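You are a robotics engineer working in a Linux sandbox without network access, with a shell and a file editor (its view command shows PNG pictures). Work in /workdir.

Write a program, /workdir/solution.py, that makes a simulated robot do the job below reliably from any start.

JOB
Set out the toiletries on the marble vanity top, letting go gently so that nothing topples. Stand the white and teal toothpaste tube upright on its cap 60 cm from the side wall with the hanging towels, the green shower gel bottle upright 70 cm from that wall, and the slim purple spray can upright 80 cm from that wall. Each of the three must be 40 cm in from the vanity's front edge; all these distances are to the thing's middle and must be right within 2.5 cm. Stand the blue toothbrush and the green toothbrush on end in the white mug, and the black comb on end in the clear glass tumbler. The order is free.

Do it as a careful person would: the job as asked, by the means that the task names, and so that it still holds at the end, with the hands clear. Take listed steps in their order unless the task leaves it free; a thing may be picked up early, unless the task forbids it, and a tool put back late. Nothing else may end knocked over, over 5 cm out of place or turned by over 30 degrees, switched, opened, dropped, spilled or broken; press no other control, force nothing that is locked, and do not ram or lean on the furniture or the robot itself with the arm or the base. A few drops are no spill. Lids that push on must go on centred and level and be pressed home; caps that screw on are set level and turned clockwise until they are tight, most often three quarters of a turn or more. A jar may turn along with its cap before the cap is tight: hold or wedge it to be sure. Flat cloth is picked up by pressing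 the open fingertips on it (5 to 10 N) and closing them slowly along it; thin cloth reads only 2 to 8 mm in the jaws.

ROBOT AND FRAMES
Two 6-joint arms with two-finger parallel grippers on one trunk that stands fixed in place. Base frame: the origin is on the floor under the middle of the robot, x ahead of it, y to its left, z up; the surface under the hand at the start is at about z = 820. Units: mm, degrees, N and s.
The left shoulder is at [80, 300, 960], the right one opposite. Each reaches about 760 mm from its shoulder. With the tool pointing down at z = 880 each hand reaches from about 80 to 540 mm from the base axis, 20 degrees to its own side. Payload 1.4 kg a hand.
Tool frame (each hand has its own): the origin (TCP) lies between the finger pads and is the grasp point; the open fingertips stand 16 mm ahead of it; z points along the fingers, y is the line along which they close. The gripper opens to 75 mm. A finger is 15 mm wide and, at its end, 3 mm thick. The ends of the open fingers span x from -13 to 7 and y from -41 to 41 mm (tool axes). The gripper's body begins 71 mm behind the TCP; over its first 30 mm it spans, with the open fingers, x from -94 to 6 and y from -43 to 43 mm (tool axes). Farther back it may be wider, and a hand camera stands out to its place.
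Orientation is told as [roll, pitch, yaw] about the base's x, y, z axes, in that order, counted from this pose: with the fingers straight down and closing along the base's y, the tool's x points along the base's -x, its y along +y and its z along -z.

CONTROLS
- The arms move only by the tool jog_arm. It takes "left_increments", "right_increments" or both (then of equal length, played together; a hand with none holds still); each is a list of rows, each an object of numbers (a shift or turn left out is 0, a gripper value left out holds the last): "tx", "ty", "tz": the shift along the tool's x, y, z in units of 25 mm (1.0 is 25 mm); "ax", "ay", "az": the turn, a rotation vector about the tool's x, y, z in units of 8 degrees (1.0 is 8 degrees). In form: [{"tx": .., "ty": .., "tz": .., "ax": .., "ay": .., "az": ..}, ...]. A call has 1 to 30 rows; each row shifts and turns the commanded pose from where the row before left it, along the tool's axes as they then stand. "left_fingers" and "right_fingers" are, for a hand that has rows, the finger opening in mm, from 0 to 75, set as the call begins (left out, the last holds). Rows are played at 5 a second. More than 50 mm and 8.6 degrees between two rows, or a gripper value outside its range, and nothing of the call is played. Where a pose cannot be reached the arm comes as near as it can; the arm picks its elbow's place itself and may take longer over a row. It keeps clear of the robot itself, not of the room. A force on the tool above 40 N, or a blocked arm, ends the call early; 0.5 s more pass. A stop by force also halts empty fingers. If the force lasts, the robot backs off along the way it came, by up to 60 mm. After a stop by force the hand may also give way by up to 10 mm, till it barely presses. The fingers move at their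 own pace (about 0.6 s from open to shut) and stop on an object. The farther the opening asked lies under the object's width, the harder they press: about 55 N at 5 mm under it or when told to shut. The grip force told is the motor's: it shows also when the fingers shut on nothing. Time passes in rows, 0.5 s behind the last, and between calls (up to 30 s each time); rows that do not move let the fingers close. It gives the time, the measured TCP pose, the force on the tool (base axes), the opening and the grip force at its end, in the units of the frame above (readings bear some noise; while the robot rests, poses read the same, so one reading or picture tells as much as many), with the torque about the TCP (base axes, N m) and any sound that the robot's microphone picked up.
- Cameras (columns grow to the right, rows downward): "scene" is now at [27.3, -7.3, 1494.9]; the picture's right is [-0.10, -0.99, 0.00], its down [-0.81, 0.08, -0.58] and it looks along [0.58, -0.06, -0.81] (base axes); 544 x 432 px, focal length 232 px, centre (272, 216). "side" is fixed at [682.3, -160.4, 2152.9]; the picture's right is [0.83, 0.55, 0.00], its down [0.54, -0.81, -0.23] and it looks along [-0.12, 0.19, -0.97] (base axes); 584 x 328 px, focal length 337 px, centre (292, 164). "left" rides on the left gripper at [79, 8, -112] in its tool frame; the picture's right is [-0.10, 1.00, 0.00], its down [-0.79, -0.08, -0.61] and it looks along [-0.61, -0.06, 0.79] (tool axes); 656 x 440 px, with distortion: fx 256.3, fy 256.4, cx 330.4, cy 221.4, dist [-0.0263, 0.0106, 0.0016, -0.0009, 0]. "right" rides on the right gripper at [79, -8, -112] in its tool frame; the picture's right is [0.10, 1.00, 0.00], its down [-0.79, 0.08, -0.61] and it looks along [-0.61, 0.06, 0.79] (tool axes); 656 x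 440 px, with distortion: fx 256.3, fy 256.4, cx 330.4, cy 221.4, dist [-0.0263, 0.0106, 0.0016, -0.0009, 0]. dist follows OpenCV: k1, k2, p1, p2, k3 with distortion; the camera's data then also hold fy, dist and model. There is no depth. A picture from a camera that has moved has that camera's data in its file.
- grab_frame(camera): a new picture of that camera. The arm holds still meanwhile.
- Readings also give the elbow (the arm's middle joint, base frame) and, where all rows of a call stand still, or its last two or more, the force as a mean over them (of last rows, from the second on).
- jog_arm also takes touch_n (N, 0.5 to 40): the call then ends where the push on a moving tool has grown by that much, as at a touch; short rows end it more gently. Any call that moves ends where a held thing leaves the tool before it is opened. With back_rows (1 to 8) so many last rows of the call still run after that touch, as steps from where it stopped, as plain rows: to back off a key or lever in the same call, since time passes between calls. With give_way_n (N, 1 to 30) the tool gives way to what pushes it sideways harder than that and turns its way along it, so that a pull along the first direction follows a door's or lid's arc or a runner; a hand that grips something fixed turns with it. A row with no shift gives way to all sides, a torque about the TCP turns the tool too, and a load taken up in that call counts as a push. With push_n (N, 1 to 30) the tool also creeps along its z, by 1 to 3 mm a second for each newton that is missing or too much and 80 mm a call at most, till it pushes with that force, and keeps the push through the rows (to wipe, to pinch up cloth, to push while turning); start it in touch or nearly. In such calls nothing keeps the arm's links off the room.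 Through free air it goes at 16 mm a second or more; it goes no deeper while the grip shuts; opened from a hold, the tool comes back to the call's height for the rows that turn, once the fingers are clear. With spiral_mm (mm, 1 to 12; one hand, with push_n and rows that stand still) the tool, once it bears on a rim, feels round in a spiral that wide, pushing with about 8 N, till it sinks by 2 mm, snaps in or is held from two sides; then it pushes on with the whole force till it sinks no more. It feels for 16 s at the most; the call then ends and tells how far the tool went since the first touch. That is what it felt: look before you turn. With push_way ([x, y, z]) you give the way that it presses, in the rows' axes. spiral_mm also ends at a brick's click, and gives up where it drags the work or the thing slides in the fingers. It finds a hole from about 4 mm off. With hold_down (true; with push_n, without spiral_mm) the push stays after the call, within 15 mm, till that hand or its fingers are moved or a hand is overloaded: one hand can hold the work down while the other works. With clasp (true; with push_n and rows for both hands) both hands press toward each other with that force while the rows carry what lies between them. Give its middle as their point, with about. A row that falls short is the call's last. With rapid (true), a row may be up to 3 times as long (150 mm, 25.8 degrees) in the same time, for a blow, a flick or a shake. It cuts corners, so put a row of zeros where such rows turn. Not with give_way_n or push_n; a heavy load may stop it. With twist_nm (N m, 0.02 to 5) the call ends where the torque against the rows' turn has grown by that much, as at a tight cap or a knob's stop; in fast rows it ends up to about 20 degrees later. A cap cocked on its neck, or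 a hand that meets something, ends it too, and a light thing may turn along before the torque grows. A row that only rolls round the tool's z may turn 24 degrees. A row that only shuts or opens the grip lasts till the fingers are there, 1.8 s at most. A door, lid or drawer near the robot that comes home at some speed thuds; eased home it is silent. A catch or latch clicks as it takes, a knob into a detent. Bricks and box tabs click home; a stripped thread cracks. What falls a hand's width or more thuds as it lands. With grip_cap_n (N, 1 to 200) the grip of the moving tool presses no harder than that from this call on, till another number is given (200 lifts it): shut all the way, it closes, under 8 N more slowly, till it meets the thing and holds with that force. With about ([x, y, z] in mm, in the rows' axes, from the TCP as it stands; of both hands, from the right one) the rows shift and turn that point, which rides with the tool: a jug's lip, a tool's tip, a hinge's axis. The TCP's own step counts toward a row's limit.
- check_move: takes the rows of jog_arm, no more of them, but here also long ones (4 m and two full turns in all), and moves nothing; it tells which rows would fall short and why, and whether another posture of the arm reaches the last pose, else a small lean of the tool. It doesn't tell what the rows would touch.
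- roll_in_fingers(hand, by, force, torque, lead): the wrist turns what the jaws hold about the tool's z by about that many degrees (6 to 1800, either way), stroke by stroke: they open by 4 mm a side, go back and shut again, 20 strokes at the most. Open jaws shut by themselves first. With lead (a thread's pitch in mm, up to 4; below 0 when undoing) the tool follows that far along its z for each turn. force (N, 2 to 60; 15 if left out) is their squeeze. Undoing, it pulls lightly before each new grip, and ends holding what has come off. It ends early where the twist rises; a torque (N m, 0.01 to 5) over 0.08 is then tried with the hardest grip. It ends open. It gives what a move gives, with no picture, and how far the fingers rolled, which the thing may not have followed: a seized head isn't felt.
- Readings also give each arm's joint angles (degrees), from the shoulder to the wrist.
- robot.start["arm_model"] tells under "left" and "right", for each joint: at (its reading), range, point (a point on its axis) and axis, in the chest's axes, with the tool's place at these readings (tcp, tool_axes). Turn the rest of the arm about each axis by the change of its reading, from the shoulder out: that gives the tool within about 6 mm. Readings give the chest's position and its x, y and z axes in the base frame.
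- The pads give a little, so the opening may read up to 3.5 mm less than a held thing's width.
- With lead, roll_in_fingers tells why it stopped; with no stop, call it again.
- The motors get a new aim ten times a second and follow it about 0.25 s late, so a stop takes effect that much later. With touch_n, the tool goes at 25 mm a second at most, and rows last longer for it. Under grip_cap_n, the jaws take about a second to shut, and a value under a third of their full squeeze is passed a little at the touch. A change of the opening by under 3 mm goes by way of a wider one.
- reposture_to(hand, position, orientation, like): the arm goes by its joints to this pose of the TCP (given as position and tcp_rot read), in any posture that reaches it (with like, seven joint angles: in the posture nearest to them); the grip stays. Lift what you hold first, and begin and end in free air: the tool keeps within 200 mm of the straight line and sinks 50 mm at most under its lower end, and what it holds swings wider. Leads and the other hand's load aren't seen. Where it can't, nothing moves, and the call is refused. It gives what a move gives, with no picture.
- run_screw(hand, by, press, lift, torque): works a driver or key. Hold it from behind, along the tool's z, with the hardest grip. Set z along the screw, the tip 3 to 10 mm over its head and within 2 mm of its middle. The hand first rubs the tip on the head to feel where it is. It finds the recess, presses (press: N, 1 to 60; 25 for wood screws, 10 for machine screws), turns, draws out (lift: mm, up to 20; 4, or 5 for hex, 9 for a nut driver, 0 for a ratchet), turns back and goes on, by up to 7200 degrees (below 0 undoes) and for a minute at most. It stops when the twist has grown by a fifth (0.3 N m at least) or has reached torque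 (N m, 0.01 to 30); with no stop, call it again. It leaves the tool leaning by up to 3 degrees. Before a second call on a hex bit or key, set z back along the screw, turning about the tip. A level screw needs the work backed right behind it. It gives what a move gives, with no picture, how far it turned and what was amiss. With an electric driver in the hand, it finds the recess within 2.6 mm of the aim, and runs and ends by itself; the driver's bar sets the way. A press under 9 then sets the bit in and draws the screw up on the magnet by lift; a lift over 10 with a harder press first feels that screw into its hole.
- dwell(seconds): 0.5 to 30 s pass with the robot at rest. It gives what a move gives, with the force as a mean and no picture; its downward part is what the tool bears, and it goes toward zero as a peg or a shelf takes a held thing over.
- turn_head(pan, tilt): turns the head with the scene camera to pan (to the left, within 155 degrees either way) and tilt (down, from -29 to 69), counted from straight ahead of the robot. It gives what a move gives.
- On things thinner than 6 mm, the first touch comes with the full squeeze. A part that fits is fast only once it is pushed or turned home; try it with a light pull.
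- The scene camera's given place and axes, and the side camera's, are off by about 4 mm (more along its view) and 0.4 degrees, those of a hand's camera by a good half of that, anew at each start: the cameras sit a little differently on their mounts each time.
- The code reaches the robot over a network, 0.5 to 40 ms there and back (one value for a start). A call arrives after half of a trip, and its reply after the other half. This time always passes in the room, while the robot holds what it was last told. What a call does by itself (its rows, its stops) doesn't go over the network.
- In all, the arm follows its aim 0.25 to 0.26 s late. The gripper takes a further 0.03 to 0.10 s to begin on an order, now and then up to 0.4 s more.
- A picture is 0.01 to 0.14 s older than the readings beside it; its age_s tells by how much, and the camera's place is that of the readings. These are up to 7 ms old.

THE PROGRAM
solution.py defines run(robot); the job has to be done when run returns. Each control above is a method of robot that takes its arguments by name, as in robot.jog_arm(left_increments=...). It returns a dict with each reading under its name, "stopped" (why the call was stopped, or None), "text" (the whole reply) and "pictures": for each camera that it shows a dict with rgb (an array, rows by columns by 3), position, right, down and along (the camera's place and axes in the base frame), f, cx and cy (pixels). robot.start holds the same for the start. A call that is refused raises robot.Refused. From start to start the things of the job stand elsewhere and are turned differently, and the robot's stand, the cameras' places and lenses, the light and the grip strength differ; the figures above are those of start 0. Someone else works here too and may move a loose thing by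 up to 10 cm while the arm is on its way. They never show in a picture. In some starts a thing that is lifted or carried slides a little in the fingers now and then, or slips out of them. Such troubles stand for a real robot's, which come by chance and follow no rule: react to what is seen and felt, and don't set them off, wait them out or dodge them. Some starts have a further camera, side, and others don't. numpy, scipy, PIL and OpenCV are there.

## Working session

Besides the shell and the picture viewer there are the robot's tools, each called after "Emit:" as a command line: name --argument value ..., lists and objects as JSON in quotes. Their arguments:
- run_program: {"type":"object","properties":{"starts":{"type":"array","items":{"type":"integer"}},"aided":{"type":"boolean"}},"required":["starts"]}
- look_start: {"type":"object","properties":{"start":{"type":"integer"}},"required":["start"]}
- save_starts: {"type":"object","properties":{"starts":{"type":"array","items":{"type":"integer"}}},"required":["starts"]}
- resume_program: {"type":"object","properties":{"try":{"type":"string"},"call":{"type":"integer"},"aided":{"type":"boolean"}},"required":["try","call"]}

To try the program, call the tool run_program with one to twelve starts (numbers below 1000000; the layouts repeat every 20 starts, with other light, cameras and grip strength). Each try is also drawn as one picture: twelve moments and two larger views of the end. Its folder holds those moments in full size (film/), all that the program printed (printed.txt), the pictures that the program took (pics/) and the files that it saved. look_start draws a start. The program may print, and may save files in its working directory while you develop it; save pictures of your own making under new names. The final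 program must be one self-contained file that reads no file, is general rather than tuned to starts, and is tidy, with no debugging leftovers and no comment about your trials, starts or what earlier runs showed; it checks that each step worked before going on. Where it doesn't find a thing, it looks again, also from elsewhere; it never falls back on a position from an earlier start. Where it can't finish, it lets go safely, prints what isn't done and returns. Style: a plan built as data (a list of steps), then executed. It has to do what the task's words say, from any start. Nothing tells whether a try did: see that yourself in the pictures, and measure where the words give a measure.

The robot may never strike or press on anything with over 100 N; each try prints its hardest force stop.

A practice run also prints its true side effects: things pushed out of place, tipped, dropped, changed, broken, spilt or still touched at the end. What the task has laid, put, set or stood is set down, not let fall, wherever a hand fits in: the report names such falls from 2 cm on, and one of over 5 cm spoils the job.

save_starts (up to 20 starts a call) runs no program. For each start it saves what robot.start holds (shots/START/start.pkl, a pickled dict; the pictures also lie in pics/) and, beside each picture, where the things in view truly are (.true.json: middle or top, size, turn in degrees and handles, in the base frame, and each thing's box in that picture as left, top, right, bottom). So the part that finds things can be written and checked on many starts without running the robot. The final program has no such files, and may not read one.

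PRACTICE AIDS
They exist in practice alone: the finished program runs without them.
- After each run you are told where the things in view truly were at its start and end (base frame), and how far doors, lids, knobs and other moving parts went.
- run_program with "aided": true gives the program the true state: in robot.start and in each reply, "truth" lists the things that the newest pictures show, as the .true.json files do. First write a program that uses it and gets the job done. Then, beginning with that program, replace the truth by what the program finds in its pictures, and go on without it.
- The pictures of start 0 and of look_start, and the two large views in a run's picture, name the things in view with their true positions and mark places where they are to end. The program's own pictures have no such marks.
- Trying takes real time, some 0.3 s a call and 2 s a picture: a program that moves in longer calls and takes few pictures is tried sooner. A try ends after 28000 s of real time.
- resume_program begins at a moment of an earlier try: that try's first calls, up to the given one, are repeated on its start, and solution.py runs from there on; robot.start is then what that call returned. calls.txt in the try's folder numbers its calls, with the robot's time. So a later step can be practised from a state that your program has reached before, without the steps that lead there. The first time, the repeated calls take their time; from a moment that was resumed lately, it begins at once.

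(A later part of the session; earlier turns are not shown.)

```bash
cd /workdir; cat src/h_work.py
```

```text
# ---------------------------------------------------------------- doing the job

WALL_LOOKS = [(55, 35), (35, 40)]               # the head's pan and tilt
TOP_LOOKS = [(25, 48), (-22, 50), (3, 48)]
NOTICEABLE = 16.0                               # a shift that is more than the error of a look from afar
MOST_TRANSFERS = 40
MOST_TRIES = 8                                  # with one thing
MOST_SLIDE = 30.0                               # of a thing between the fingers
FAR_VANTAGES = (130, 100, 170), (100, 130, 165)     # how far behind and above a grip the hand goes to look
NEAR_VANTAGES = (100, 125), (25, 45, 70)


class Worker:
    """Does the job's steps one by one, and checks each."""

    def __init__(self, robot):
        self.arms = [Arm(robot, "left"), Arm(robot, "right")]
        self.eyes = Eyes(robot, self.arms)
        self.planners = [Planner(self.arms), Planner(self.arms, bold=True)]
        self.world = None
        self.grip = None                        # the tool's pose in the frame of the thing that it holds
        self.tries = Counter()

    # -------- looking

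    def get_bearings(self):
        """Parks the arms, calibrates them and the head, measures the vanity and finds the things."""
        views = [self.eyes.from_head(*look) for look in WALL_LOOKS]
        for arm in self.arms:
            arm.follow([moved(arm.pose, 95 * UP), arm.rest])
        views += [self.eyes.from_head(*look) for look in TOP_LOOKS]
        self.eyes.head_error = calibrate_head(views)
        self.measure_vanity(views)
        for arm in self.arms:
            own = self.tour(arm)
            calibrate_arm(arm, own)
            views += own
        self.measure_vanity(views)
        for name, pose in find_anywhere(views, self.world, THINGS).items():
            self.note(views, name, pose)

    def tour(self, arm):
        """Views of the top from a hand that goes round high above it, and back to rest."""
        s = arm.sign
        poses = [shift(270, 210 * s, 1050) @ pointing(-25 * s, 74), shift(330, 210 * s, 1110) @ pointing(-40 * s, 35),
                 shift(380, 330 * s, 1140) @ pointing(0, 15)]
        if s > 0:
            beside_wall = shift(self.world.front + 60, self.world.left_wall - 300, 1080)
            poses += [beside_wall @ pointing(55, 48), moved(beside_wall, (-100, 0, 0)) @ pointing(50, 60)]
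        views = []
        for pose in poses + [arm.rest]:
            arm.follow([pose])
            views.append(self.eyes.from_hand(arm))
        return views

    def measure_vanity(self, views):
        front = find_edge(views, 0, 1, (150, 550), (-400, 600))
        if front is None:
            raise Trouble("the vanity's front edge is not to be seen")
        left = find_edge(views, 1, -1, (650, 1300), (front + 30, front + 600))
        right = find_edge(views, 1, 1, (-1000, -450), (front + 20, front + 400))
        if left is None:
            raise Trouble("the wall with the towels is not to be seen")
        self.world = World(front, left, -480 if right is None else right)

    def survey(self):
        """Parks the arms and checks where everything is. What is not plainly in its place is sought from all round."""
        self.park(*self.arms)
        views = [self.eyes.from_head(*look) for look in TOP_LOOKS] + [self.eyes.from_hand(arm) for arm in self.arms]
        if self.confirm(views, THINGS):
            views += [view for arm in self.arms for view in self.tour(arm)]
            self.seek(views, self.confirm(views, THINGS))
        self.seek(views, self.world.contents("mug"))        # the white mug hides too much to be sure of them

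    def seek(self, views, names):
        """Searches the whole top for things, and the cups that they are meant for. Only a much better fit counts."""
        found = find_anywhere(views, self.world, names)
        for name in names:
            before, cup = self.fit_in_place(views, name), self.world.cup_of(name)
            finds = [judged(sights_of(views, self.world, name), name, found[name])] if name in found else []
            for step in JOB:
                if step.thing == name and step.cup in self.world.things and not cup:
                    dropped = find_in_cup(views, self.world, name, step.cup, shift())
                    finds += [dropped] * bool(dropped.quality > 3 * LEAST_QUALITY)
            best = max(finds, key=lambda find: find.score, default=None)
            if best and best.score > 1.3 * before.score + 0.6 * bool(cup):
                self.note(views, name, best.pose)
            elif before.quality < LEAST_QUALITY and SHAPES[name].grips:
                self.world = self.world.without(name)

    def note(self, views, name, pose):
        """Takes down the pose of a thing that is found anew."""
        self.world = self.world.with_thing(name, pose)
        if name == "mug":
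            self.world = self.world.with_thing(name, turn_to_handle(views, self.world))

    def fit_in_place(self, views, name):
        """The best fit of a thing where it should be."""
        pose, cup = self.world.things.get(name), self.world.cup_of(name)
        if pose is None:
            return Find(None, 0.0, 0.0)
        if cup:
            return find_in_cup(views, self.world, name, cup, pose)
        return refine_resting(sights_of(views, self.world, name), name, rested(name, pose), trust=0.1)

    def confirm(self, views, names):
        """Refines the poses of things that show where they should be. Gives the names of the others."""
        doubtful = []
        for name in names:
            find = self.fit_in_place(views, name)
            if find.quality > LEAST_QUALITY:
                self.world = self.world.with_thing(name, find.pose)
            else:
                doubtful.append(name)
        return doubtful

    def locate(self, name, views):
        """Finds a thing at or near its last known pose. Gives its pose."""
        before = self.world.things[name]
        find = find_near(views, self.world, name, before)
        if find is None:
            raise Trouble(f"the {name} does not show where it should be")
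        self.world = self.world.with_thing(name, find.pose)
        if distance(before, find.pose) > NOTICEABLE:
            self.note(views, name, find.pose)
        return self.world.things[name]

    def look_at(self, arm, name):
        """Views of a thing from a hand close by, and from elsewhere."""
        return [self.eyes.from_hand(arm), *self.eyes.from_elsewhere(arm, middle_of(name, self.world.things[name]))]

    def look_at_load(self, arm, name):
        """Sees how the hand holds a thing now. Gives the views."""
        self.check_grip(arm, name)
        self.world = self.world.with_thing(name, arm.pose @ inverse(self.grip))
        views = self.look_at(arm, name)
        self.grip = find_grip(views, self.world, name, arm.pose, self.grip)
        self.world = self.world.with_thing(name, arm.pose @ inverse(self.grip))
        return views

    def has_moved(self, name, views):
        find = find_near(views, self.world, name, self.world.things[name])
        return find is not None and distance(find.pose, self.world.things[name]) > NOTICEABLE

    # -------- moving

    def surroundings(self, arm, held):
        """What the arm must mind besides the world: the thing that it holds, which may have slid, and the other arm."""
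        return {"held": held and np.vstack(carry(inverse(self.grip) @ shift(z=[0, -MOST_SLIDE]), surface_of(held))),
                "others": [link for other in self.arms if other is not arm for link in other.links(other.pose)]}

    def travel(self, arm, target, held=None):
        """Goes to a pose by a clear way; held names what the hand carries."""
        upright = bool(held) and lean_of(arm.pose @ inverse(self.grip)) < 15 and lean_of(target @ inverse(self.grip)) < 5
        for _ in range(3):
            path = find_path(self.world.without(held), arm, arm.pose, target, arm.opening, upright, **self.surroundings(arm, held))
            if path and arm.follow(path):
                return
        raise Trouble(f"no clear way for the {arm.side} arm")

    def park(self, *arms):
        for arm in arms:
            if distance(arm.pose, arm.rest) > 40:
                self.travel(arm, arm.rest)

    def go_to_vantage(self, arm, tool, held=None, vantages=FAR_VANTAGES):
        """Goes behind and above a tool pose, to where the hand's camera takes in what stands there, past what it holds."""
        back, up, pitch, aside, beside = grid(*vantages, (50, 42, 60), (0, -20, 20), (-120, 120) if held else [0])
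        heading = turn("z", bearing(tool[:3, 2]) + aside)
        poses = shift(*place_of(tool)) @ heading @ shift(-back, beside, up) @ pointing(0, pitch)
        room = self.world.without(held).clearance(arm, poses, arm.opening, **self.surroundings(arm, held))
        room = np.minimum(room, 4 * arm.leeway(poses))
        merit = np.minimum(room, ENOUGH_ROOM) + 8 * arm.sees(poses, np.array([*place_of(tool)[:2], TOP - 25]))
        if room[merit.argmax()] > 5:
            self.travel(arm, poses[merit.argmax()], held)

    def back_off(self, arm, name):
        """Draws the open hand straight back from a thing, as far as there is room."""
        way = arm.pose @ shift(z=-np.linspace(0.2, 1, 5) * standoff_from(self.world.things[name]))
        room = self.world.without(name).clearance(arm, way, arm.opening, meeting=dict.fromkeys([*SHAPES, "top"], FREELY))
        arm.settle(way[max(np.cumprod(room > -3).sum() - 1, 0)], within=12)

    # -------- picking and placing

    def find_as_planned(self, move):
        """Looks at the thing that is to be taken, and gives its pose."""
        pose = self.locate(move.thing, self.look_at(move.arm, move.thing))
        tool, planned = pose @ move.grip, move.start @ move.grip
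        if distance(tool, planned) > 18 or np.linalg.norm(turn_between(tool, planned)) > (25 if stands(pose) else 10):
            raise Trouble(f"the {move.thing} is no longer as it was seen")
        return pose

    def check_unmoved(self, arm, name, tool):
        """A last look from right before a thing: is it still between the fingers, and does a brush's neck show there?"""
        pose, sights = self.world.things[name], sights_of([self.eyes.from_hand(arm)], self.world, name)
        find = refine_resting(sights, name, pose, trust=0.03)
        if find.quality < 2 * LEAST_QUALITY or abs((inverse(tool) @ find.pose @ inverse(pose) @ tool)[1, 3]) > 10:
            raise Trouble(f"the {name} is no longer before the fingers")
        if SHAPES[name].bristles:
            turned = refine_resting(sights, name, rested(name, find.pose @ shift(z=2 * mark_of(name)) @ turn("x", 180)), trust=0.03)
            if turned.score - find.score > 0.2 * (turned.seen - find.seen) + 0.03:
                self.world = self.world.with_thing(name, turned.pose)
                raise Trouble(f"the {name} lies the other way round")

    def grasp_standing(self, move):
        arm, name = move.arm, move.thing
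        for vantages in (FAR_VANTAGES, NEAR_VANTAGES):
            self.go_to_vantage(arm, move.start @ move.grip, vantages=vantages)
            pose = self.find_as_planned(move)
        tool = moved(move.start @ move.grip, place_of(pose) - place_of(move.start))
        self.travel(arm, tool @ shift(z=-STANDOFF))
        arm.settle(tool @ shift(z=-STANDOFF), within=6)
        arm.settle(tool @ shift(z=-58), within=3)
        self.check_unmoved(arm, name, tool)
        arm.settle(tool)
        arm.grasp(SHAPES[name].force)

    def grasp_lying(self, move):
        arm, name = move.arm, move.thing
        before = move.start @ move.grip @ shift(z=-standoff_from(move.start))
        self.travel(arm, before)
        arm.settle(before, within=6)
        tool = self.find_as_planned(move) @ move.grip
        slant = abs(tool[2, 1]) * arm.opening / 2
        arm.settle(moved(tool, (12 + slant) * UP))
        self.check_unmoved(arm, name, tool)
        if arm.lower(tool, 14 if tool[2, 3] < TOP + FINGERTIP + 3 else 0):
            arm.relax(press=9)
        arm.grasp(SHAPES[name].force, slant)

    def take(self, move):
        """Looks at a thing on the way to it, grasps it and lifts it."""
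        arm, name = move.arm, move.thing
        self.world = self.world.with_thing(name, move.start)
        arm.set_fingers(opening_for(name, move.grip))
        (self.grasp_standing if stands(move.start) else self.grasp_lying)(move)
        grip = inverse(self.world.things[name]) @ arm.pose
        self.grip = grip @ shift(y=(inverse(grip) @ shift(z=grip[2, 3]))[1, 3])
        self.check_grip(arm, name)
        arm.lift(LIFT, heavy=SHAPES[name].stands)
        self.check_grip(arm, name)

    def holds(self, arm, name):
        width = width_between_fingers(name, self.grip)
        return max(0.35 * width - 3, 1.0) < arm.opening < width + 14

    def check_grip(self, arm, name):
        if not self.holds(arm, name):
            raise Trouble(f"the fingers stand at {arm.opening:.0f} mm and do not hold the {name}")

    def go_over(self, arm, name, goals, goal):
        above = moved(goal, goals.height_to_clear * UP) @ self.grip
        if distance(arm.pose, above) > 12 or np.linalg.norm(turn_between(arm.pose, above)) > 5:
            self.travel(arm, above, name)
        sagging = np.clip(above[2, 3] - arm.pose[2, 3], 0, LIFT / 3)        # to rise from rest may stall a loaded arm
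        arm.settle(moved(above, -sagging * UP), within=2.5)
        self.check_grip(arm, name)

    def line_up(self, arm, name, goals, goal):
        """Brings a slim thing over its goal, and sees that grip and cup are as thought. Gives the goal."""
        cup_unsure = bool(goals.cup)
        for attempt in range(5):
            if cup_unsure:
                self.go_to_vantage(arm, goal @ self.grip, name)
                views = self.look_at_load(arm, name)
                self.locate(goals.cup, views)
                self.confirm(views, self.world.contents(goals.cup))
                goal = self.best_goal(arm, name, goals)
            self.go_over(arm, name, goals, goal)
            grip, views = self.grip, self.look_at_load(arm, name)
            cup_unsure = goals.cup and attempt < 2 and self.has_moved(goals.cup, views)
            if not cup_unsure and distance(grip, self.grip) < 9 and np.linalg.norm(turn_between(grip, self.grip)) < 6:
                return goal
            goal = self.best_goal(arm, name, goals)
        raise Trouble(f"the {name} or its goal does not keep still")

    def best_goal(self, arm, name, goals):
        for planner in self.planners:
            if best := planner.best_goal(self.world, arm, name, self.grip, goals):
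                return best[0]
        raise Trouble(f"the {name} cannot be set down as it is held now")

    def put(self, arm, name, goals):
        """Carries a held thing to its goal, sets it down by feel and lets go. One that has slid is down sooner."""
        goal = self.best_goal(arm, name, goals)
        for too_high in (12, 22, 35) if goals.cup else (45,):
            if not SHAPES[name].stands:
                goal = self.line_up(arm, name, goals, goal)
            self.go_over(arm, name, goals, goal)
            if not arm.lower(goal @ self.grip, 1.5 * MOST_SLIDE):
                raise Trouble(f"the {name} meets nothing to stand on")
            self.check_grip(arm, name)
            if arm.pose[2, 3] - (goal @ self.grip)[2, 3] < too_high:
                return self.let_go(arm, name, goals.cup)
            arm.lift(goals.height_to_clear + (goal @ self.grip)[2, 3] - arm.pose[2, 3], heavy=SHAPES[name].stands)
        raise Trouble(f"the {name} meets something before it is down")

    def let_go(self, arm, name, cup=None):
        """Opens the hand gently, draws it back and looks how the thing has come to rest."""
        pose, opening = arm.pose @ inverse(self.grip), opening_for(name, self.grip, cup)
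        arm.relax()
        arm.set_fingers(arm.opening + 6, SHAPES[name].force, rows=3)
        arm.set_fingers(opening, rows=3)
        tool, self.grip, self.world = arm.pose, None, self.world.with_thing(name, pose)
        self.back_off(arm, name)
        if stands(pose):
            self.go_to_vantage(arm, tool)
        views = self.look_at(arm, name)
        if not cup:
            self.locate(name, views)
        elif self.confirm(views, self.world.contents(cup)):
            raise Trouble(f"the {name} does not show plainly in the {cup}")

    def recover(self, move):
        """Frees the hand: what it still holds is set down where there is room, at best where it came from."""
        arm, name = move.arm, move.thing
        if self.grip is not None:
            self.world = self.world.with_thing(name, move.start)
            for goals in [goals_as(move.start), *goals_aside(self.world, name)[:12]]:
                if self.grip is not None and self.holds(arm, name):
                    with suppress(Trouble):
                        self.put(arm, name, goals)
        if self.grip is not None:
            if self.holds(arm, name):
                arm.lower(moved(arm.pose, (TOP - arm.pose[2, 3]) * UP), 0)
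            self.world = self.world.with_thing(name, rested(name, arm.pose @ inverse(self.grip)))
            self.grip = None
            arm.set_fingers(opening_for(name, move.grip))
        if distance(arm.pose, self.world.things[name] @ move.grip) < STANDOFF:
            self.back_off(arm, name)

    def carry_out(self, move):
        self.tries[move.thing] += 1
        try:
            self.park(*(arm for arm in self.arms if arm is not move.arm))
            self.take(move)
            self.put(move.arm, move.thing, move.goals)
        except Trouble as trouble:
            print(f"Trouble with the {move.thing}: {trouble}.")
            with suppress(Trouble):
                self.recover(move)
            self.survey()

    # -------- the job

    def is_done(self, step, within=TOLERANCE):
        if step.cup:
            return self.world.cup_of(step.thing) == step.cup
        pose = self.world.things.get(step.thing)
        return pose is not None and stands(pose) and np.abs(place_of(pose) - self.world.spot(step))[:2].max() < within

    def can_try(self, step):
        """Whether a step is still to be done and can be; a thing that stands only just within the limit gets another go."""
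        tries, known = self.tries[step.thing], all(name in self.world.things for name in (step.thing, step.cup) if name)
        return (known and tries < MOST_TRIES and not self.world.cup_of(step.thing)
                and not self.is_done(step, 0.7 * TOLERANCE if tries < 3 else TOLERANCE))

    def work_through(self, steps):
        """Does what is left of the steps, until a fresh look at the whole top shows nothing more to do."""
        surveyed = False
        for _ in range(MOST_TRANSFERS):
            left = [step for step in steps if self.can_try(step)]
            move = next(filter(None, (planner.next_transfer(self.world, left) for planner in self.planners)), None)
            if move:
                self.carry_out(move)
            elif surveyed:
                return
            else:
                self.survey()
            surveyed = not move
        self.park(*self.arms)


def run(robot):
    worker = Worker(robot)
    try:
        worker.get_bearings()
        worker.work_through(JOB)
    except Trouble as trouble:
        print(f"Stopped: {trouble}.")
    left = [step.thing for step in JOB if worker.world is None or not worker.is_done(step)]
    print("Not done: " + ", ".join(left) + "." if left else "All six things are in their places.")
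```

```bash
cd /workdir; cat src/c_view.py src/d_calib.py src/e_world.py
```

```text
# ---------------------------------------------------------------- pictures

def camera_pose(picture):
    pose = shift(*picture["position"])
    pose[:3, :3] = Rotation.from_matrix(np.column_stack([picture[k] for k in ("right", "down", "along")])).as_matrix()
    return pose


def ramp(values, none, full):
    return np.clip((values - none) / (full - none), 0, 1)


def widened(image, slack):
    """Spreads an image's peaks by slack pixels, fading toward the rim."""
    if not slack:
        return image
    return cv2.GaussianBlur(cv2.dilate(image, np.ones((slack // 2 * 2 + 1,) * 2)), (0, 0), slack / 2)


class View:
    """A picture, freed of distortion, with the camera's pose and the pixels that the robot hides."""

    def __init__(self, picture, arm=None):
        self.arm = arm
        self.focal = np.array([picture["f"], picture.get("fy", picture["f"])])
        self.centre = np.array([picture["cx"], picture["cy"]]) - 0.5
        self.rgb = np.asarray(picture["rgb"], np.uint8)
        if "dist" in picture:
            lens = np.array([[self.focal[0], 0, self.centre[0]], [0, self.focal[1], self.centre[1]], [0, 0, 1]])
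            maps = cv2.initUndistortRectifyMap(lens, np.array(picture["dist"], float), None, lens,
                                               self.rgb.shape[1::-1], cv2.CV_32FC1)
            self.rgb = cv2.remap(self.rgb, *maps, cv2.INTER_CUBIC, borderMode=cv2.BORDER_REPLICATE)
        self.read_pose = camera_pose(picture)
        self.pose = self.read_pose
        self.free = np.zeros(self.rgb.shape[:2], np.float32)
        self.free[3:-3, 3:-3] = 1
        self.maps = {}

    def project(self, points):
        """Pixels and depths of points in the base frame."""
        local = (points - place_of(self.pose)) @ self.pose[:3, :3]
        depth = local[..., 2]
        pixels = local[..., :2] / np.maximum(depth, 1e-3)[..., None] * self.focal + self.centre
        return np.clip(pixels, -3e4, 3e4), depth

    def projector(self, poses):
        """A function that gives pixels and depths of points x, y, z in each pose's frame, with a row for each pose."""
        lens = np.array([[self.focal[0], 0, self.centre[0]], [0, self.focal[1], self.centre[1]], [0, 0, 1]])
        matrix = np.moveaxis(np.float32(lens @ inverse(self.pose)[:3] @ poses), 0, -1)[..., None].copy()

        def project(x, y, z):
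            u, v, depth = (row[0] * x + row[1] * y + (row[2] * z + row[3]) for row in matrix)
            scale = 1 / np.maximum(depth, 10)
            return np.stack([u * scale, v * scale], -1), depth
        return project

    def rays(self, pixels):
        """Directions of pixels, in the camera's axes."""
        flat = (pixels - self.centre) / self.focal
        return np.concatenate([flat, np.ones_like(flat[..., :1])], -1)

    def at_height(self, pixels, height):
        """Where the pixels' rays meet a level plane."""
        rays = self.rays(pixels) @ self.pose[:3, :3].T
        return place_of(self.pose) + rays * ((height - self.pose[2, 3]) / np.minimum(rays[..., 2], -1e-3))[..., None]

    @staticmethod
    def sample(image, pixels, blending=cv2.INTER_LINEAR):
        flat = np.asarray(pixels, np.float32).reshape(-1, 2)
        padded = np.concatenate([flat, np.zeros((-len(flat) % 1024, 2), np.float32)]).reshape(-1, 1024, 2)
        values = cv2.remap(image, padded, None, blending)
        return values.reshape((-1,) + image.shape[2:])[:len(flat)].reshape(pixels.shape[:-1] + image.shape[2:])

    def blank(self, mask, corners, margin):
        """Clears the outline of a convex body in a mask."""
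        pixels, depth = self.project(corners)
        if (depth > 15).sum() > 2:
            outline = cv2.convexHull(pixels[depth > 15].round().astype(np.int32))
            cv2.fillConvexPoly(mask, outline, 0)
            cv2.polylines(mask, [outline], True, 0, 2 * margin + 1)

    def hide_robot(self, arms):
        ball = np.vstack([np.eye(3) * 1.1, np.eye(3) * -1.1, block(*[(-0.62, 0.62)] * 3)])
        for arm in arms:
            if arm is self.arm:
                tool = self.pose @ inverse(arm.mount)
                for part in (*both_fingers(FINGER, arm.opening), PALM):
                    self.blank(self.free, carry(tool, part), 5)
            else:
                for a, b, radius in arm.links(arm.pose):
                    self.blank(self.free, np.vstack([a + radius * ball, b + radius * ball]), 2)

    def straight_edges(self):
        """Long straight edges: the normals of their planes of sight (camera axes) and their lengths."""
        found = cv2.createLineSegmentDetector().detect(cv2.cvtColor(self.rgb, cv2.COLOR_RGB2GRAY))[0]
        ends = np.zeros((0, 2, 2)) if found is None else found.reshape(-1, 2, 2).astype(float)
        length = np.linalg.norm(ends[:, 0] - ends[:, 1], axis=1)
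        keep = (length > 28) & (self.sample(self.free, ends.mean(1)) > 0.99)
        normals = np.cross(self.rays(ends[keep, 0]), self.rays(ends[keep, 1]))
        return normals / np.linalg.norm(normals, axis=1, keepdims=True), length[keep]

    def edges(self, slack):
        """For each of eight directions, how clear an edge lies across it within slack pixels: 128 to 255."""
        if ("edges", slack) not in self.maps:
            image = cv2.GaussianBlur(np.log(self.rgb + np.float32(25)), (0, 0), 0.7)
            dx, dy = (cv2.Sobel(image, -1, *order, scale=1 / 8) for order in ((1, 0), (0, 1)))
            xx, xy, yy = (cv2.GaussianBlur(product.mean(2), (0, 0), 0.7) for product in (dx * dx, dx * dy, dy * dy))
            grain = 2.5 * np.sqrt(np.median(xx + yy)) + 0.006
            layers = []
            for angle in np.arange(8) * np.pi / 8:
                across = (xx - yy) * np.float32(np.cos(2 * angle)) + 2 * xy * np.float32(np.sin(2 * angle))
                across = np.sqrt(np.maximum(across - 0.55 * (xx + yy), 0) / 0.45)
                layer = across / (across + grain)
                layers.append(widened(layer, slack) - cv2.GaussianBlur(layer, (0, 0), 3 + 2 * slack))
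            self.maps["edges", slack] = np.uint8(128.5 + 127 * np.array(layers))
        return self.maps["edges", slack]

    def edge_along(self, pixels, ahead, slack):
        """How clear an edge runs from each pixel toward the one ahead of it: 0 to 1."""
        edges, way = self.edges(slack), ahead - pixels
        layer = np.rint(np.arctan2(way[..., 0], -way[..., 1]) * np.float32(8 / np.pi)).astype(np.int8) & 7
        stacked = pixels.copy()
        stacked[..., 1] += layer * np.float32(edges.shape[1])
        return self.sample(edges.reshape(-1, edges.shape[2]), stacked) * np.float32(1 / 127) - np.float32(128 / 127)

    def speckle(self):
        """How finely mottled the picture is round each pixel, but for the marble's brown veins: 0 to 1."""
        if "speckle" not in self.maps:
            grey = cv2.GaussianBlur(np.log(self.rgb.mean(2, dtype=np.float32) + 25), (0, 0), 0.6)
            least = np.sqrt(np.maximum(cv2.cornerMinEigenVal(grey, 5), 0))
            self.maps["speckle"] = least / (least + 3 * np.median(least) + 0.008) * (1 - widened(self.tint("tan"), 2))
        return self.maps["speckle"]

    def tint(self, colour):
        """How surely each pixel has a colour, judged against the room's greys: 0 to 1."""
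        if colour not in self.maps:
            rgb = cv2.GaussianBlur(self.rgb.astype(np.float32), (0, 0), 0.6) + 1
            grey = rgb[rgb.mean(2) > np.percentile(rgb, 60)]
            rgb /= np.median(grey / grey.mean(1, keepdims=True), axis=0)
            hue, saturation, value = np.moveaxis(cv2.cvtColor(rgb, cv2.COLOR_RGB2HSV), -1, 0)
            if colour == "black":
                sure = ramp(value / np.percentile(value, 92), 0.6, 0.4) * ramp(saturation, 0.45, 0.3)
            else:
                sure = ramp(np.abs(wrapped(hue - HUES[colour])), 26, 14) * ramp(saturation * value / (value + 25), 0.1, 0.25)
            self.maps[colour] = sure.astype(np.float32)
        return self.maps[colour]
# ---------------------------------------------------------------- measuring the robot and the room

JOINT_SPREAD = np.array([0.6, 0.35, 0.45, 1.5, 2.0, 3.0])    # likely errors of the joints' readings
MOUNT_SPREAD = 0.25                                           # likely error of a camera's mount


def square_up(views, poses_with, spread):
    """The errors that best align the views' straight edges with the room's three axes.

    poses_with gives the views' camera poses for a vector of errors; spread is each error's likely size.
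    """
    edges = [view.straight_edges() for view in views]
    owner = np.concatenate([np.full(len(length), i) for i, (_, length) in enumerate(edges)])
    normals, length = (np.concatenate(part) for part in zip(*edges))

    def misfit(errors, slack):
        skew = np.einsum("nij,nj->ni", poses_with(errors)[owner, :3, :3], normals)
        skew = skew[np.arange(len(skew)), np.abs(skew).argmin(1)] / np.hypot(slack, 0.3 / length)
        return np.concatenate([np.sign(skew) * np.sqrt(np.log1p(skew**2) * np.minimum(length, 200) / 100), errors / spread])

    errors = np.zeros(len(spread))
    for slack in (0.04, 0.015, 0.005, 0.002):
        errors = least_squares(misfit, errors, args=(slack,), x_scale=spread, xtol=1e-4).x
    return errors


def calibrate_arm(arm, views):
    tools = np.array([view.read_pose for view in views]) @ inverse(arm.mount)

    def poses_with(errors):
        arm.set_errors(errors[:6], SAG + errors[6])
        arm.mount_error = twist(errors[7:])
        return arm.true_from_read(tools) @ arm.mount @ arm.mount_error

    errors = square_up(views, poses_with, np.r_[JOINT_SPREAD, 0.02, [MOUNT_SPREAD] * 3])
    for view, pose in zip(views, poses_with(errors)):
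        view.pose = pose


def calibrate_head(views):
    """The turn of the head camera on its mount."""
    read = np.array([view.read_pose for view in views])
    error = twist(square_up(views, lambda errors: read @ twist(errors), np.full(3, 2 * MOUNT_SPREAD)))
    for view in views:
        view.pose = view.read_pose @ error
    return error


def find_edge(views, axis, inward, between, along):
    """Where the bright top ends, across the given base axis; None where no view shows it.

    inward is the sign of the way from the edge onto the top. The edge is sought between two values,
    over the stretch along it.
    """
    across = np.arange(*between, 1.0)
    stations = np.linspace(*along, 40)
    points = np.full((len(across), len(stations), 3), TOP)
    points[..., axis], points[..., 1 - axis] = across[:, None], stations
    found = []
    for view in views:
        pixels, depth = view.project(points)
        way = view.project(points + inward * np.eye(3)[axis])[0] - pixels
        edge = view.project(points + np.eye(3)[1 - axis])[0] - pixels
        normal = edge[..., ::-1] * (1, -1) / (np.linalg.norm(edge, axis=-1, keepdims=True) + 1e-9)
        scale = (normal * way).sum(-1)
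        normal *= np.sign(scale)[..., None]
        grey = cv2.GaussianBlur(view.rgb.mean(2, dtype=np.float32), (0, 0), 0.7)
        inner, outer, top = (view.sample(grey, pixels + reach * normal) for reach in (1.2, -1.2, 4))
        seen = (view.sample(view.free, pixels) > 0.99) & (depth > 50)
        step = np.where(seen & (top > 0.7 * np.percentile(grey, 95)), np.clip((inner - outer) / (top + 1), -0.4, 0.4), 0)
        strength = step.sum(1) / np.maximum(seen.sum(1), 15)
        best = strength.argmax()
        if strength[best] > 0.06:
            peak = (strength > 0.8 * strength[best]) & (np.abs(across - across[best]) < 20)
            place = across[peak].mean()
            slope = abs(place - view.pose[axis, 3]) / (view.pose[2, 3] - TOP)
            error = np.hypot((9 if view.arm else 4) * np.hypot(1, slope), 1.0 / np.abs(scale[best, seen[best]]).mean())
            found.append((place, error**-2))
    if not found:
        return None
    places, weights = np.transpose(found)
    agree = np.abs(places[:, None] - places) < 25
    chosen = agree[(agree @ np.sqrt(weights)).argmax()]
    return np.average(places[chosen], weights=weights[chosen])


# ---------------------------------------------------------------- room to move

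FAR_ENOUGH = 30.0       # greater gaps are not told apart
FREELY = 100.0          # the allowance for what is meant to be touched


def gap_to_capsule(points, a, b, radius):
    way = np.asarray(b - a)[..., None, :]
    points = points - a[..., None, :]
    share = np.clip((points * way).sum(-1) / ((way * way).sum(-1) + 1e-9), 0, 1)
    return np.linalg.norm(points - share[..., None] * way, axis=-1) - radius


def gap_to_thing(points, name, pose):
    """Distance of points from a thing, whose section is taken as a box with rounded corners."""
    shape = SHAPES[name]
    x, y, z = np.moveaxis((points - place_of(pose)) @ pose[:3, :3], -1, 0)
    half_width, half_depth = shape.section(z)
    rounding = np.minimum(half_width, half_depth) * (0.6 if shape.boxy else 1)
    x, y = np.abs(x) - half_width + rounding, np.abs(y) - half_depth + rounding
    side = np.hypot(np.maximum(x, 0), np.maximum(y, 0)) - rounding
    end = np.abs(z - shape.height / 2) - shape.height / 2
    return np.hypot(np.maximum(side, 0), np.maximum(end, 0)) + np.minimum(np.maximum(side, end), 0)


def surface_of(name, spacing=22.0):
    """Points round a thing's sides, in its own frame."""
    shape = SHAPES[name]
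    height, around = grid(np.linspace(0, shape.height, int(shape.height / spacing) + 2), np.arange(8) * np.pi / 4)
    a, b = shape.section(height)
    return np.stack([a * np.cos(around), b * np.sin(around), height], -1)


@dataclass
class World:
    """What is known of the vanity, and where the things on it are."""
    front: float
    left_wall: float
    right_wall: float
    things: dict = field(default_factory=dict)

    @property
    def corners(self):
        """Of the top: the near right one and the far left one."""
        return np.array([self.front + 5, self.right_wall + 30]), np.array([self.front + 600, self.left_wall - 30])

    def with_thing(self, name, pose):
        """The world with a thing at a new pose; what stands in a cup goes with it."""
        along = {inner: moved(self.things[inner], place_of(pose) - place_of(self.things[name])) for inner in self.contents(name)}
        return replace(self, things={**self.things, **along, name: pose})

    def without(self, *names):
        return replace(self, things={name: pose for name, pose in self.things.items() if name not in names})

    def cup_of(self, name):
        """The name of the cup in which a thing stands, or None."""
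        pose = self.things.get(name)
        if pose is not None and not SHAPES[name].stands and stands(pose):
            for cup, at in self.things.items():
                if SHAPES[cup].floor and distance(pose, at) < SHAPES[cup].half[0] + 5:
                    return cup
        return None

    def contents(self, cup):
        return [name for name in self.things if cup and self.cup_of(name) == cup]

    def spot(self, step):
        return np.array([self.front + step.from_edge, self.left_wall - step.from_wall, TOP])

    def gaps(self, arm, tools, opening, held=None, meeting=None, others=()):
        """The gaps between the arm and what is round it: a row for each tool pose, a column for each obstacle.

        held gives points on what the hand holds, in the tool's frame. meeting names what the fingers and
        these points may touch, with the mm to add to their gaps from it. others are capsules to keep clear of.
        """
        meeting = meeting or {}
        shoulder, elbow, wrist = np.moveaxis(arm.chain(arm.joints_for(tools))[1], -2, 0)
        tips = np.vstack([*both_fingers(FINGER_POINTS, opening), *([] if held is None else [held])])
        hand = carry(tools, np.vstack([tips, HAND_POINTS]))
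        motors = carry(tools, np.array([(-44, 0, -130), -TCP_FROM_WRIST]))
        forearm = wrist[:, None] + np.linspace(0, 1, 5)[:, None] * (elbow - wrist)[:, None]
        points = np.concatenate([hand, motors, forearm], 1)
        radius = np.concatenate([np.zeros(hand.shape[1]), [32, 38, 45, 38, 38, 38, 55]])
        x, y, z = np.moveaxis(points, -1, 0).copy()
        at_tips, body = np.arange(len(radius)) < len(tips), hand[:, len(tips):]
        top = np.maximum(z - TOP, self.front - x) + at_tips * meeting.get("top", 0)
        walls_and_trunk = np.minimum.reduce([self.left_wall - y, y - self.right_wall, np.maximum(x - 150, z - 900)])
        columns = [(top - radius).min(1), (walls_and_trunk - radius).min(1), gap_to_capsule(body, shoulder, elbow, 40).min(1),
                   gap_to_capsule(body, arm.base - 80 * UP, arm.base, 50).min(1)]

        def keep_off(ends, thickness, gap_at, allowance=0):
            low, high = np.min(ends, 0) - thickness, np.max(ends, 0) + thickness
            reach = radius + FAR_ENOUGH
            near = (z < high[2] + reach) & (x > low[0] - reach) & (x < high[0] + reach)
            near &= (y > low[1] - reach) & (y < high[1] + reach)
            rows, parts = near.nonzero()
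            columns.append(np.full(len(tools), FAR_ENOUGH))
            np.minimum.at(columns[-1], rows, gap_at(points[near]) + allowance * at_tips[parts] - radius[parts])

        handle = {"handle": handle_of(self.things["mug"])} if "mug" in self.things else {}
        for name, pose in (self.things | handle).items():
            keep_off(carry(pose, np.outer((0, SHAPES[name].height), UP)), SHAPES[name].half.max(),
                     lambda near: gap_to_thing(near, name, pose), meeting.get(name, 0))
        for a, b, thickness in others:
            keep_off([a, b], thickness, lambda near: gap_to_capsule(near, a, b, thickness))
        return np.minimum(np.column_stack(columns), FAR_ENOUGH)

    def clearance(self, arm, tools, opening, **around):
        """For each tool pose, the least of its gaps; far below 0 if it is out of reach."""
        leeway = arm.leeway(tools)
        result = np.minimum(leeway, 0) - 100
        if (leeway > 0).any():
            result[leeway > 0] = self.gaps(arm, tools[leeway > 0], opening, **around).min(1)
        return result


def find_path(world, arm, start, end, opening, upright, **around):
    """Poses that lead from start to end by straight, clear ways, or None. A load stays over the top if it can."""
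    nodes = [start, end]
    for pose in (start, end):
        swing = arm.swing_to(place_of(pose))
        inward = -turn("z", swing)[:3, 0]
        for back, height, aside in itertools.product((0, 70, 150, 240), (0, 50, 130, 230), (0, -110, 110)):
            via = moved(pose, back * inward + height * UP + aside * np.cross(UP, inward))
            now = arm.swing_to(place_of(via))
            if not aside:
                nodes.append(via)
            if upright:
                nodes.append(shift(*place_of(via)) @ turn("z", now - bearing(pose[:3, 2])) @ moved(pose, -place_of(pose)))
            elif height > 50:
                nodes.extend(shift(*place_of(via)) @ pointing(now, pitch) for pitch in (20, 55))

    def gaps_at(tools):
        return np.column_stack([FAR_ENOUGH + 20 * np.minimum(arm.leeway(tools), 0), world.gaps(arm, tools, opening, **around)])

    nodes = np.array(nodes)
    gaps = gaps_at(nodes)
    over_top = around["held"] is None or nodes[:, 0, 3] > world.front + 40
    for margin, allowed in ((22, over_top), (10, over_top), (6, True)):
        keep = (gaps.min(1) > margin) & allowed | (np.arange(len(nodes)) < 2)
        path = shortest_path(nodes[keep], gaps[keep], margin, gaps_at)
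        if path is not None:
            return path
    return None


def shortest_path(nodes, gaps, margin, gaps_at):
    """A* from the first node to the second. A way keeps the margin, but from what is nearer than that to its ends."""
    cosine = (np.einsum("aij,bij->ab", nodes[:, :3, :3], nodes[:, :3, :3]) - 1) / 2
    length = distance(nodes[:, None], nodes[None]) + 1.5 * np.degrees(np.arccos(np.clip(cosine, -1, 1)))
    queue, paths = [(0.0, 0.0, 0, None)], {}
    for _ in range(2500):
        if not queue:
            break
        _, cost, node, parent = heapq.heappop(queue)
        if node in paths:
            continue
        if parent is not None:
            shares = np.linspace(0, 1, int(length[parent, node] / 18) + 3)[1:-1]
            widening = 0.15 * length[parent, node] * shares[:, None] - 3
            needed = np.minimum(margin, np.minimum(gaps[parent] + widening, gaps[node] + widening[::-1]))
            if (gaps_at(blend(nodes[parent], nodes[node], shares)) < needed).any():
                continue
        paths[node] = [] if parent is None else paths[parent] + [nodes[node]]
        if node == 1:
            return paths[node]
        for other in set(range(len(nodes))) - set(paths):
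            so_far = cost + length[node, other] + 40
            heapq.heappush(queue, (so_far + 1.3 * length[other, 1], so_far, other, node))
    return None
```

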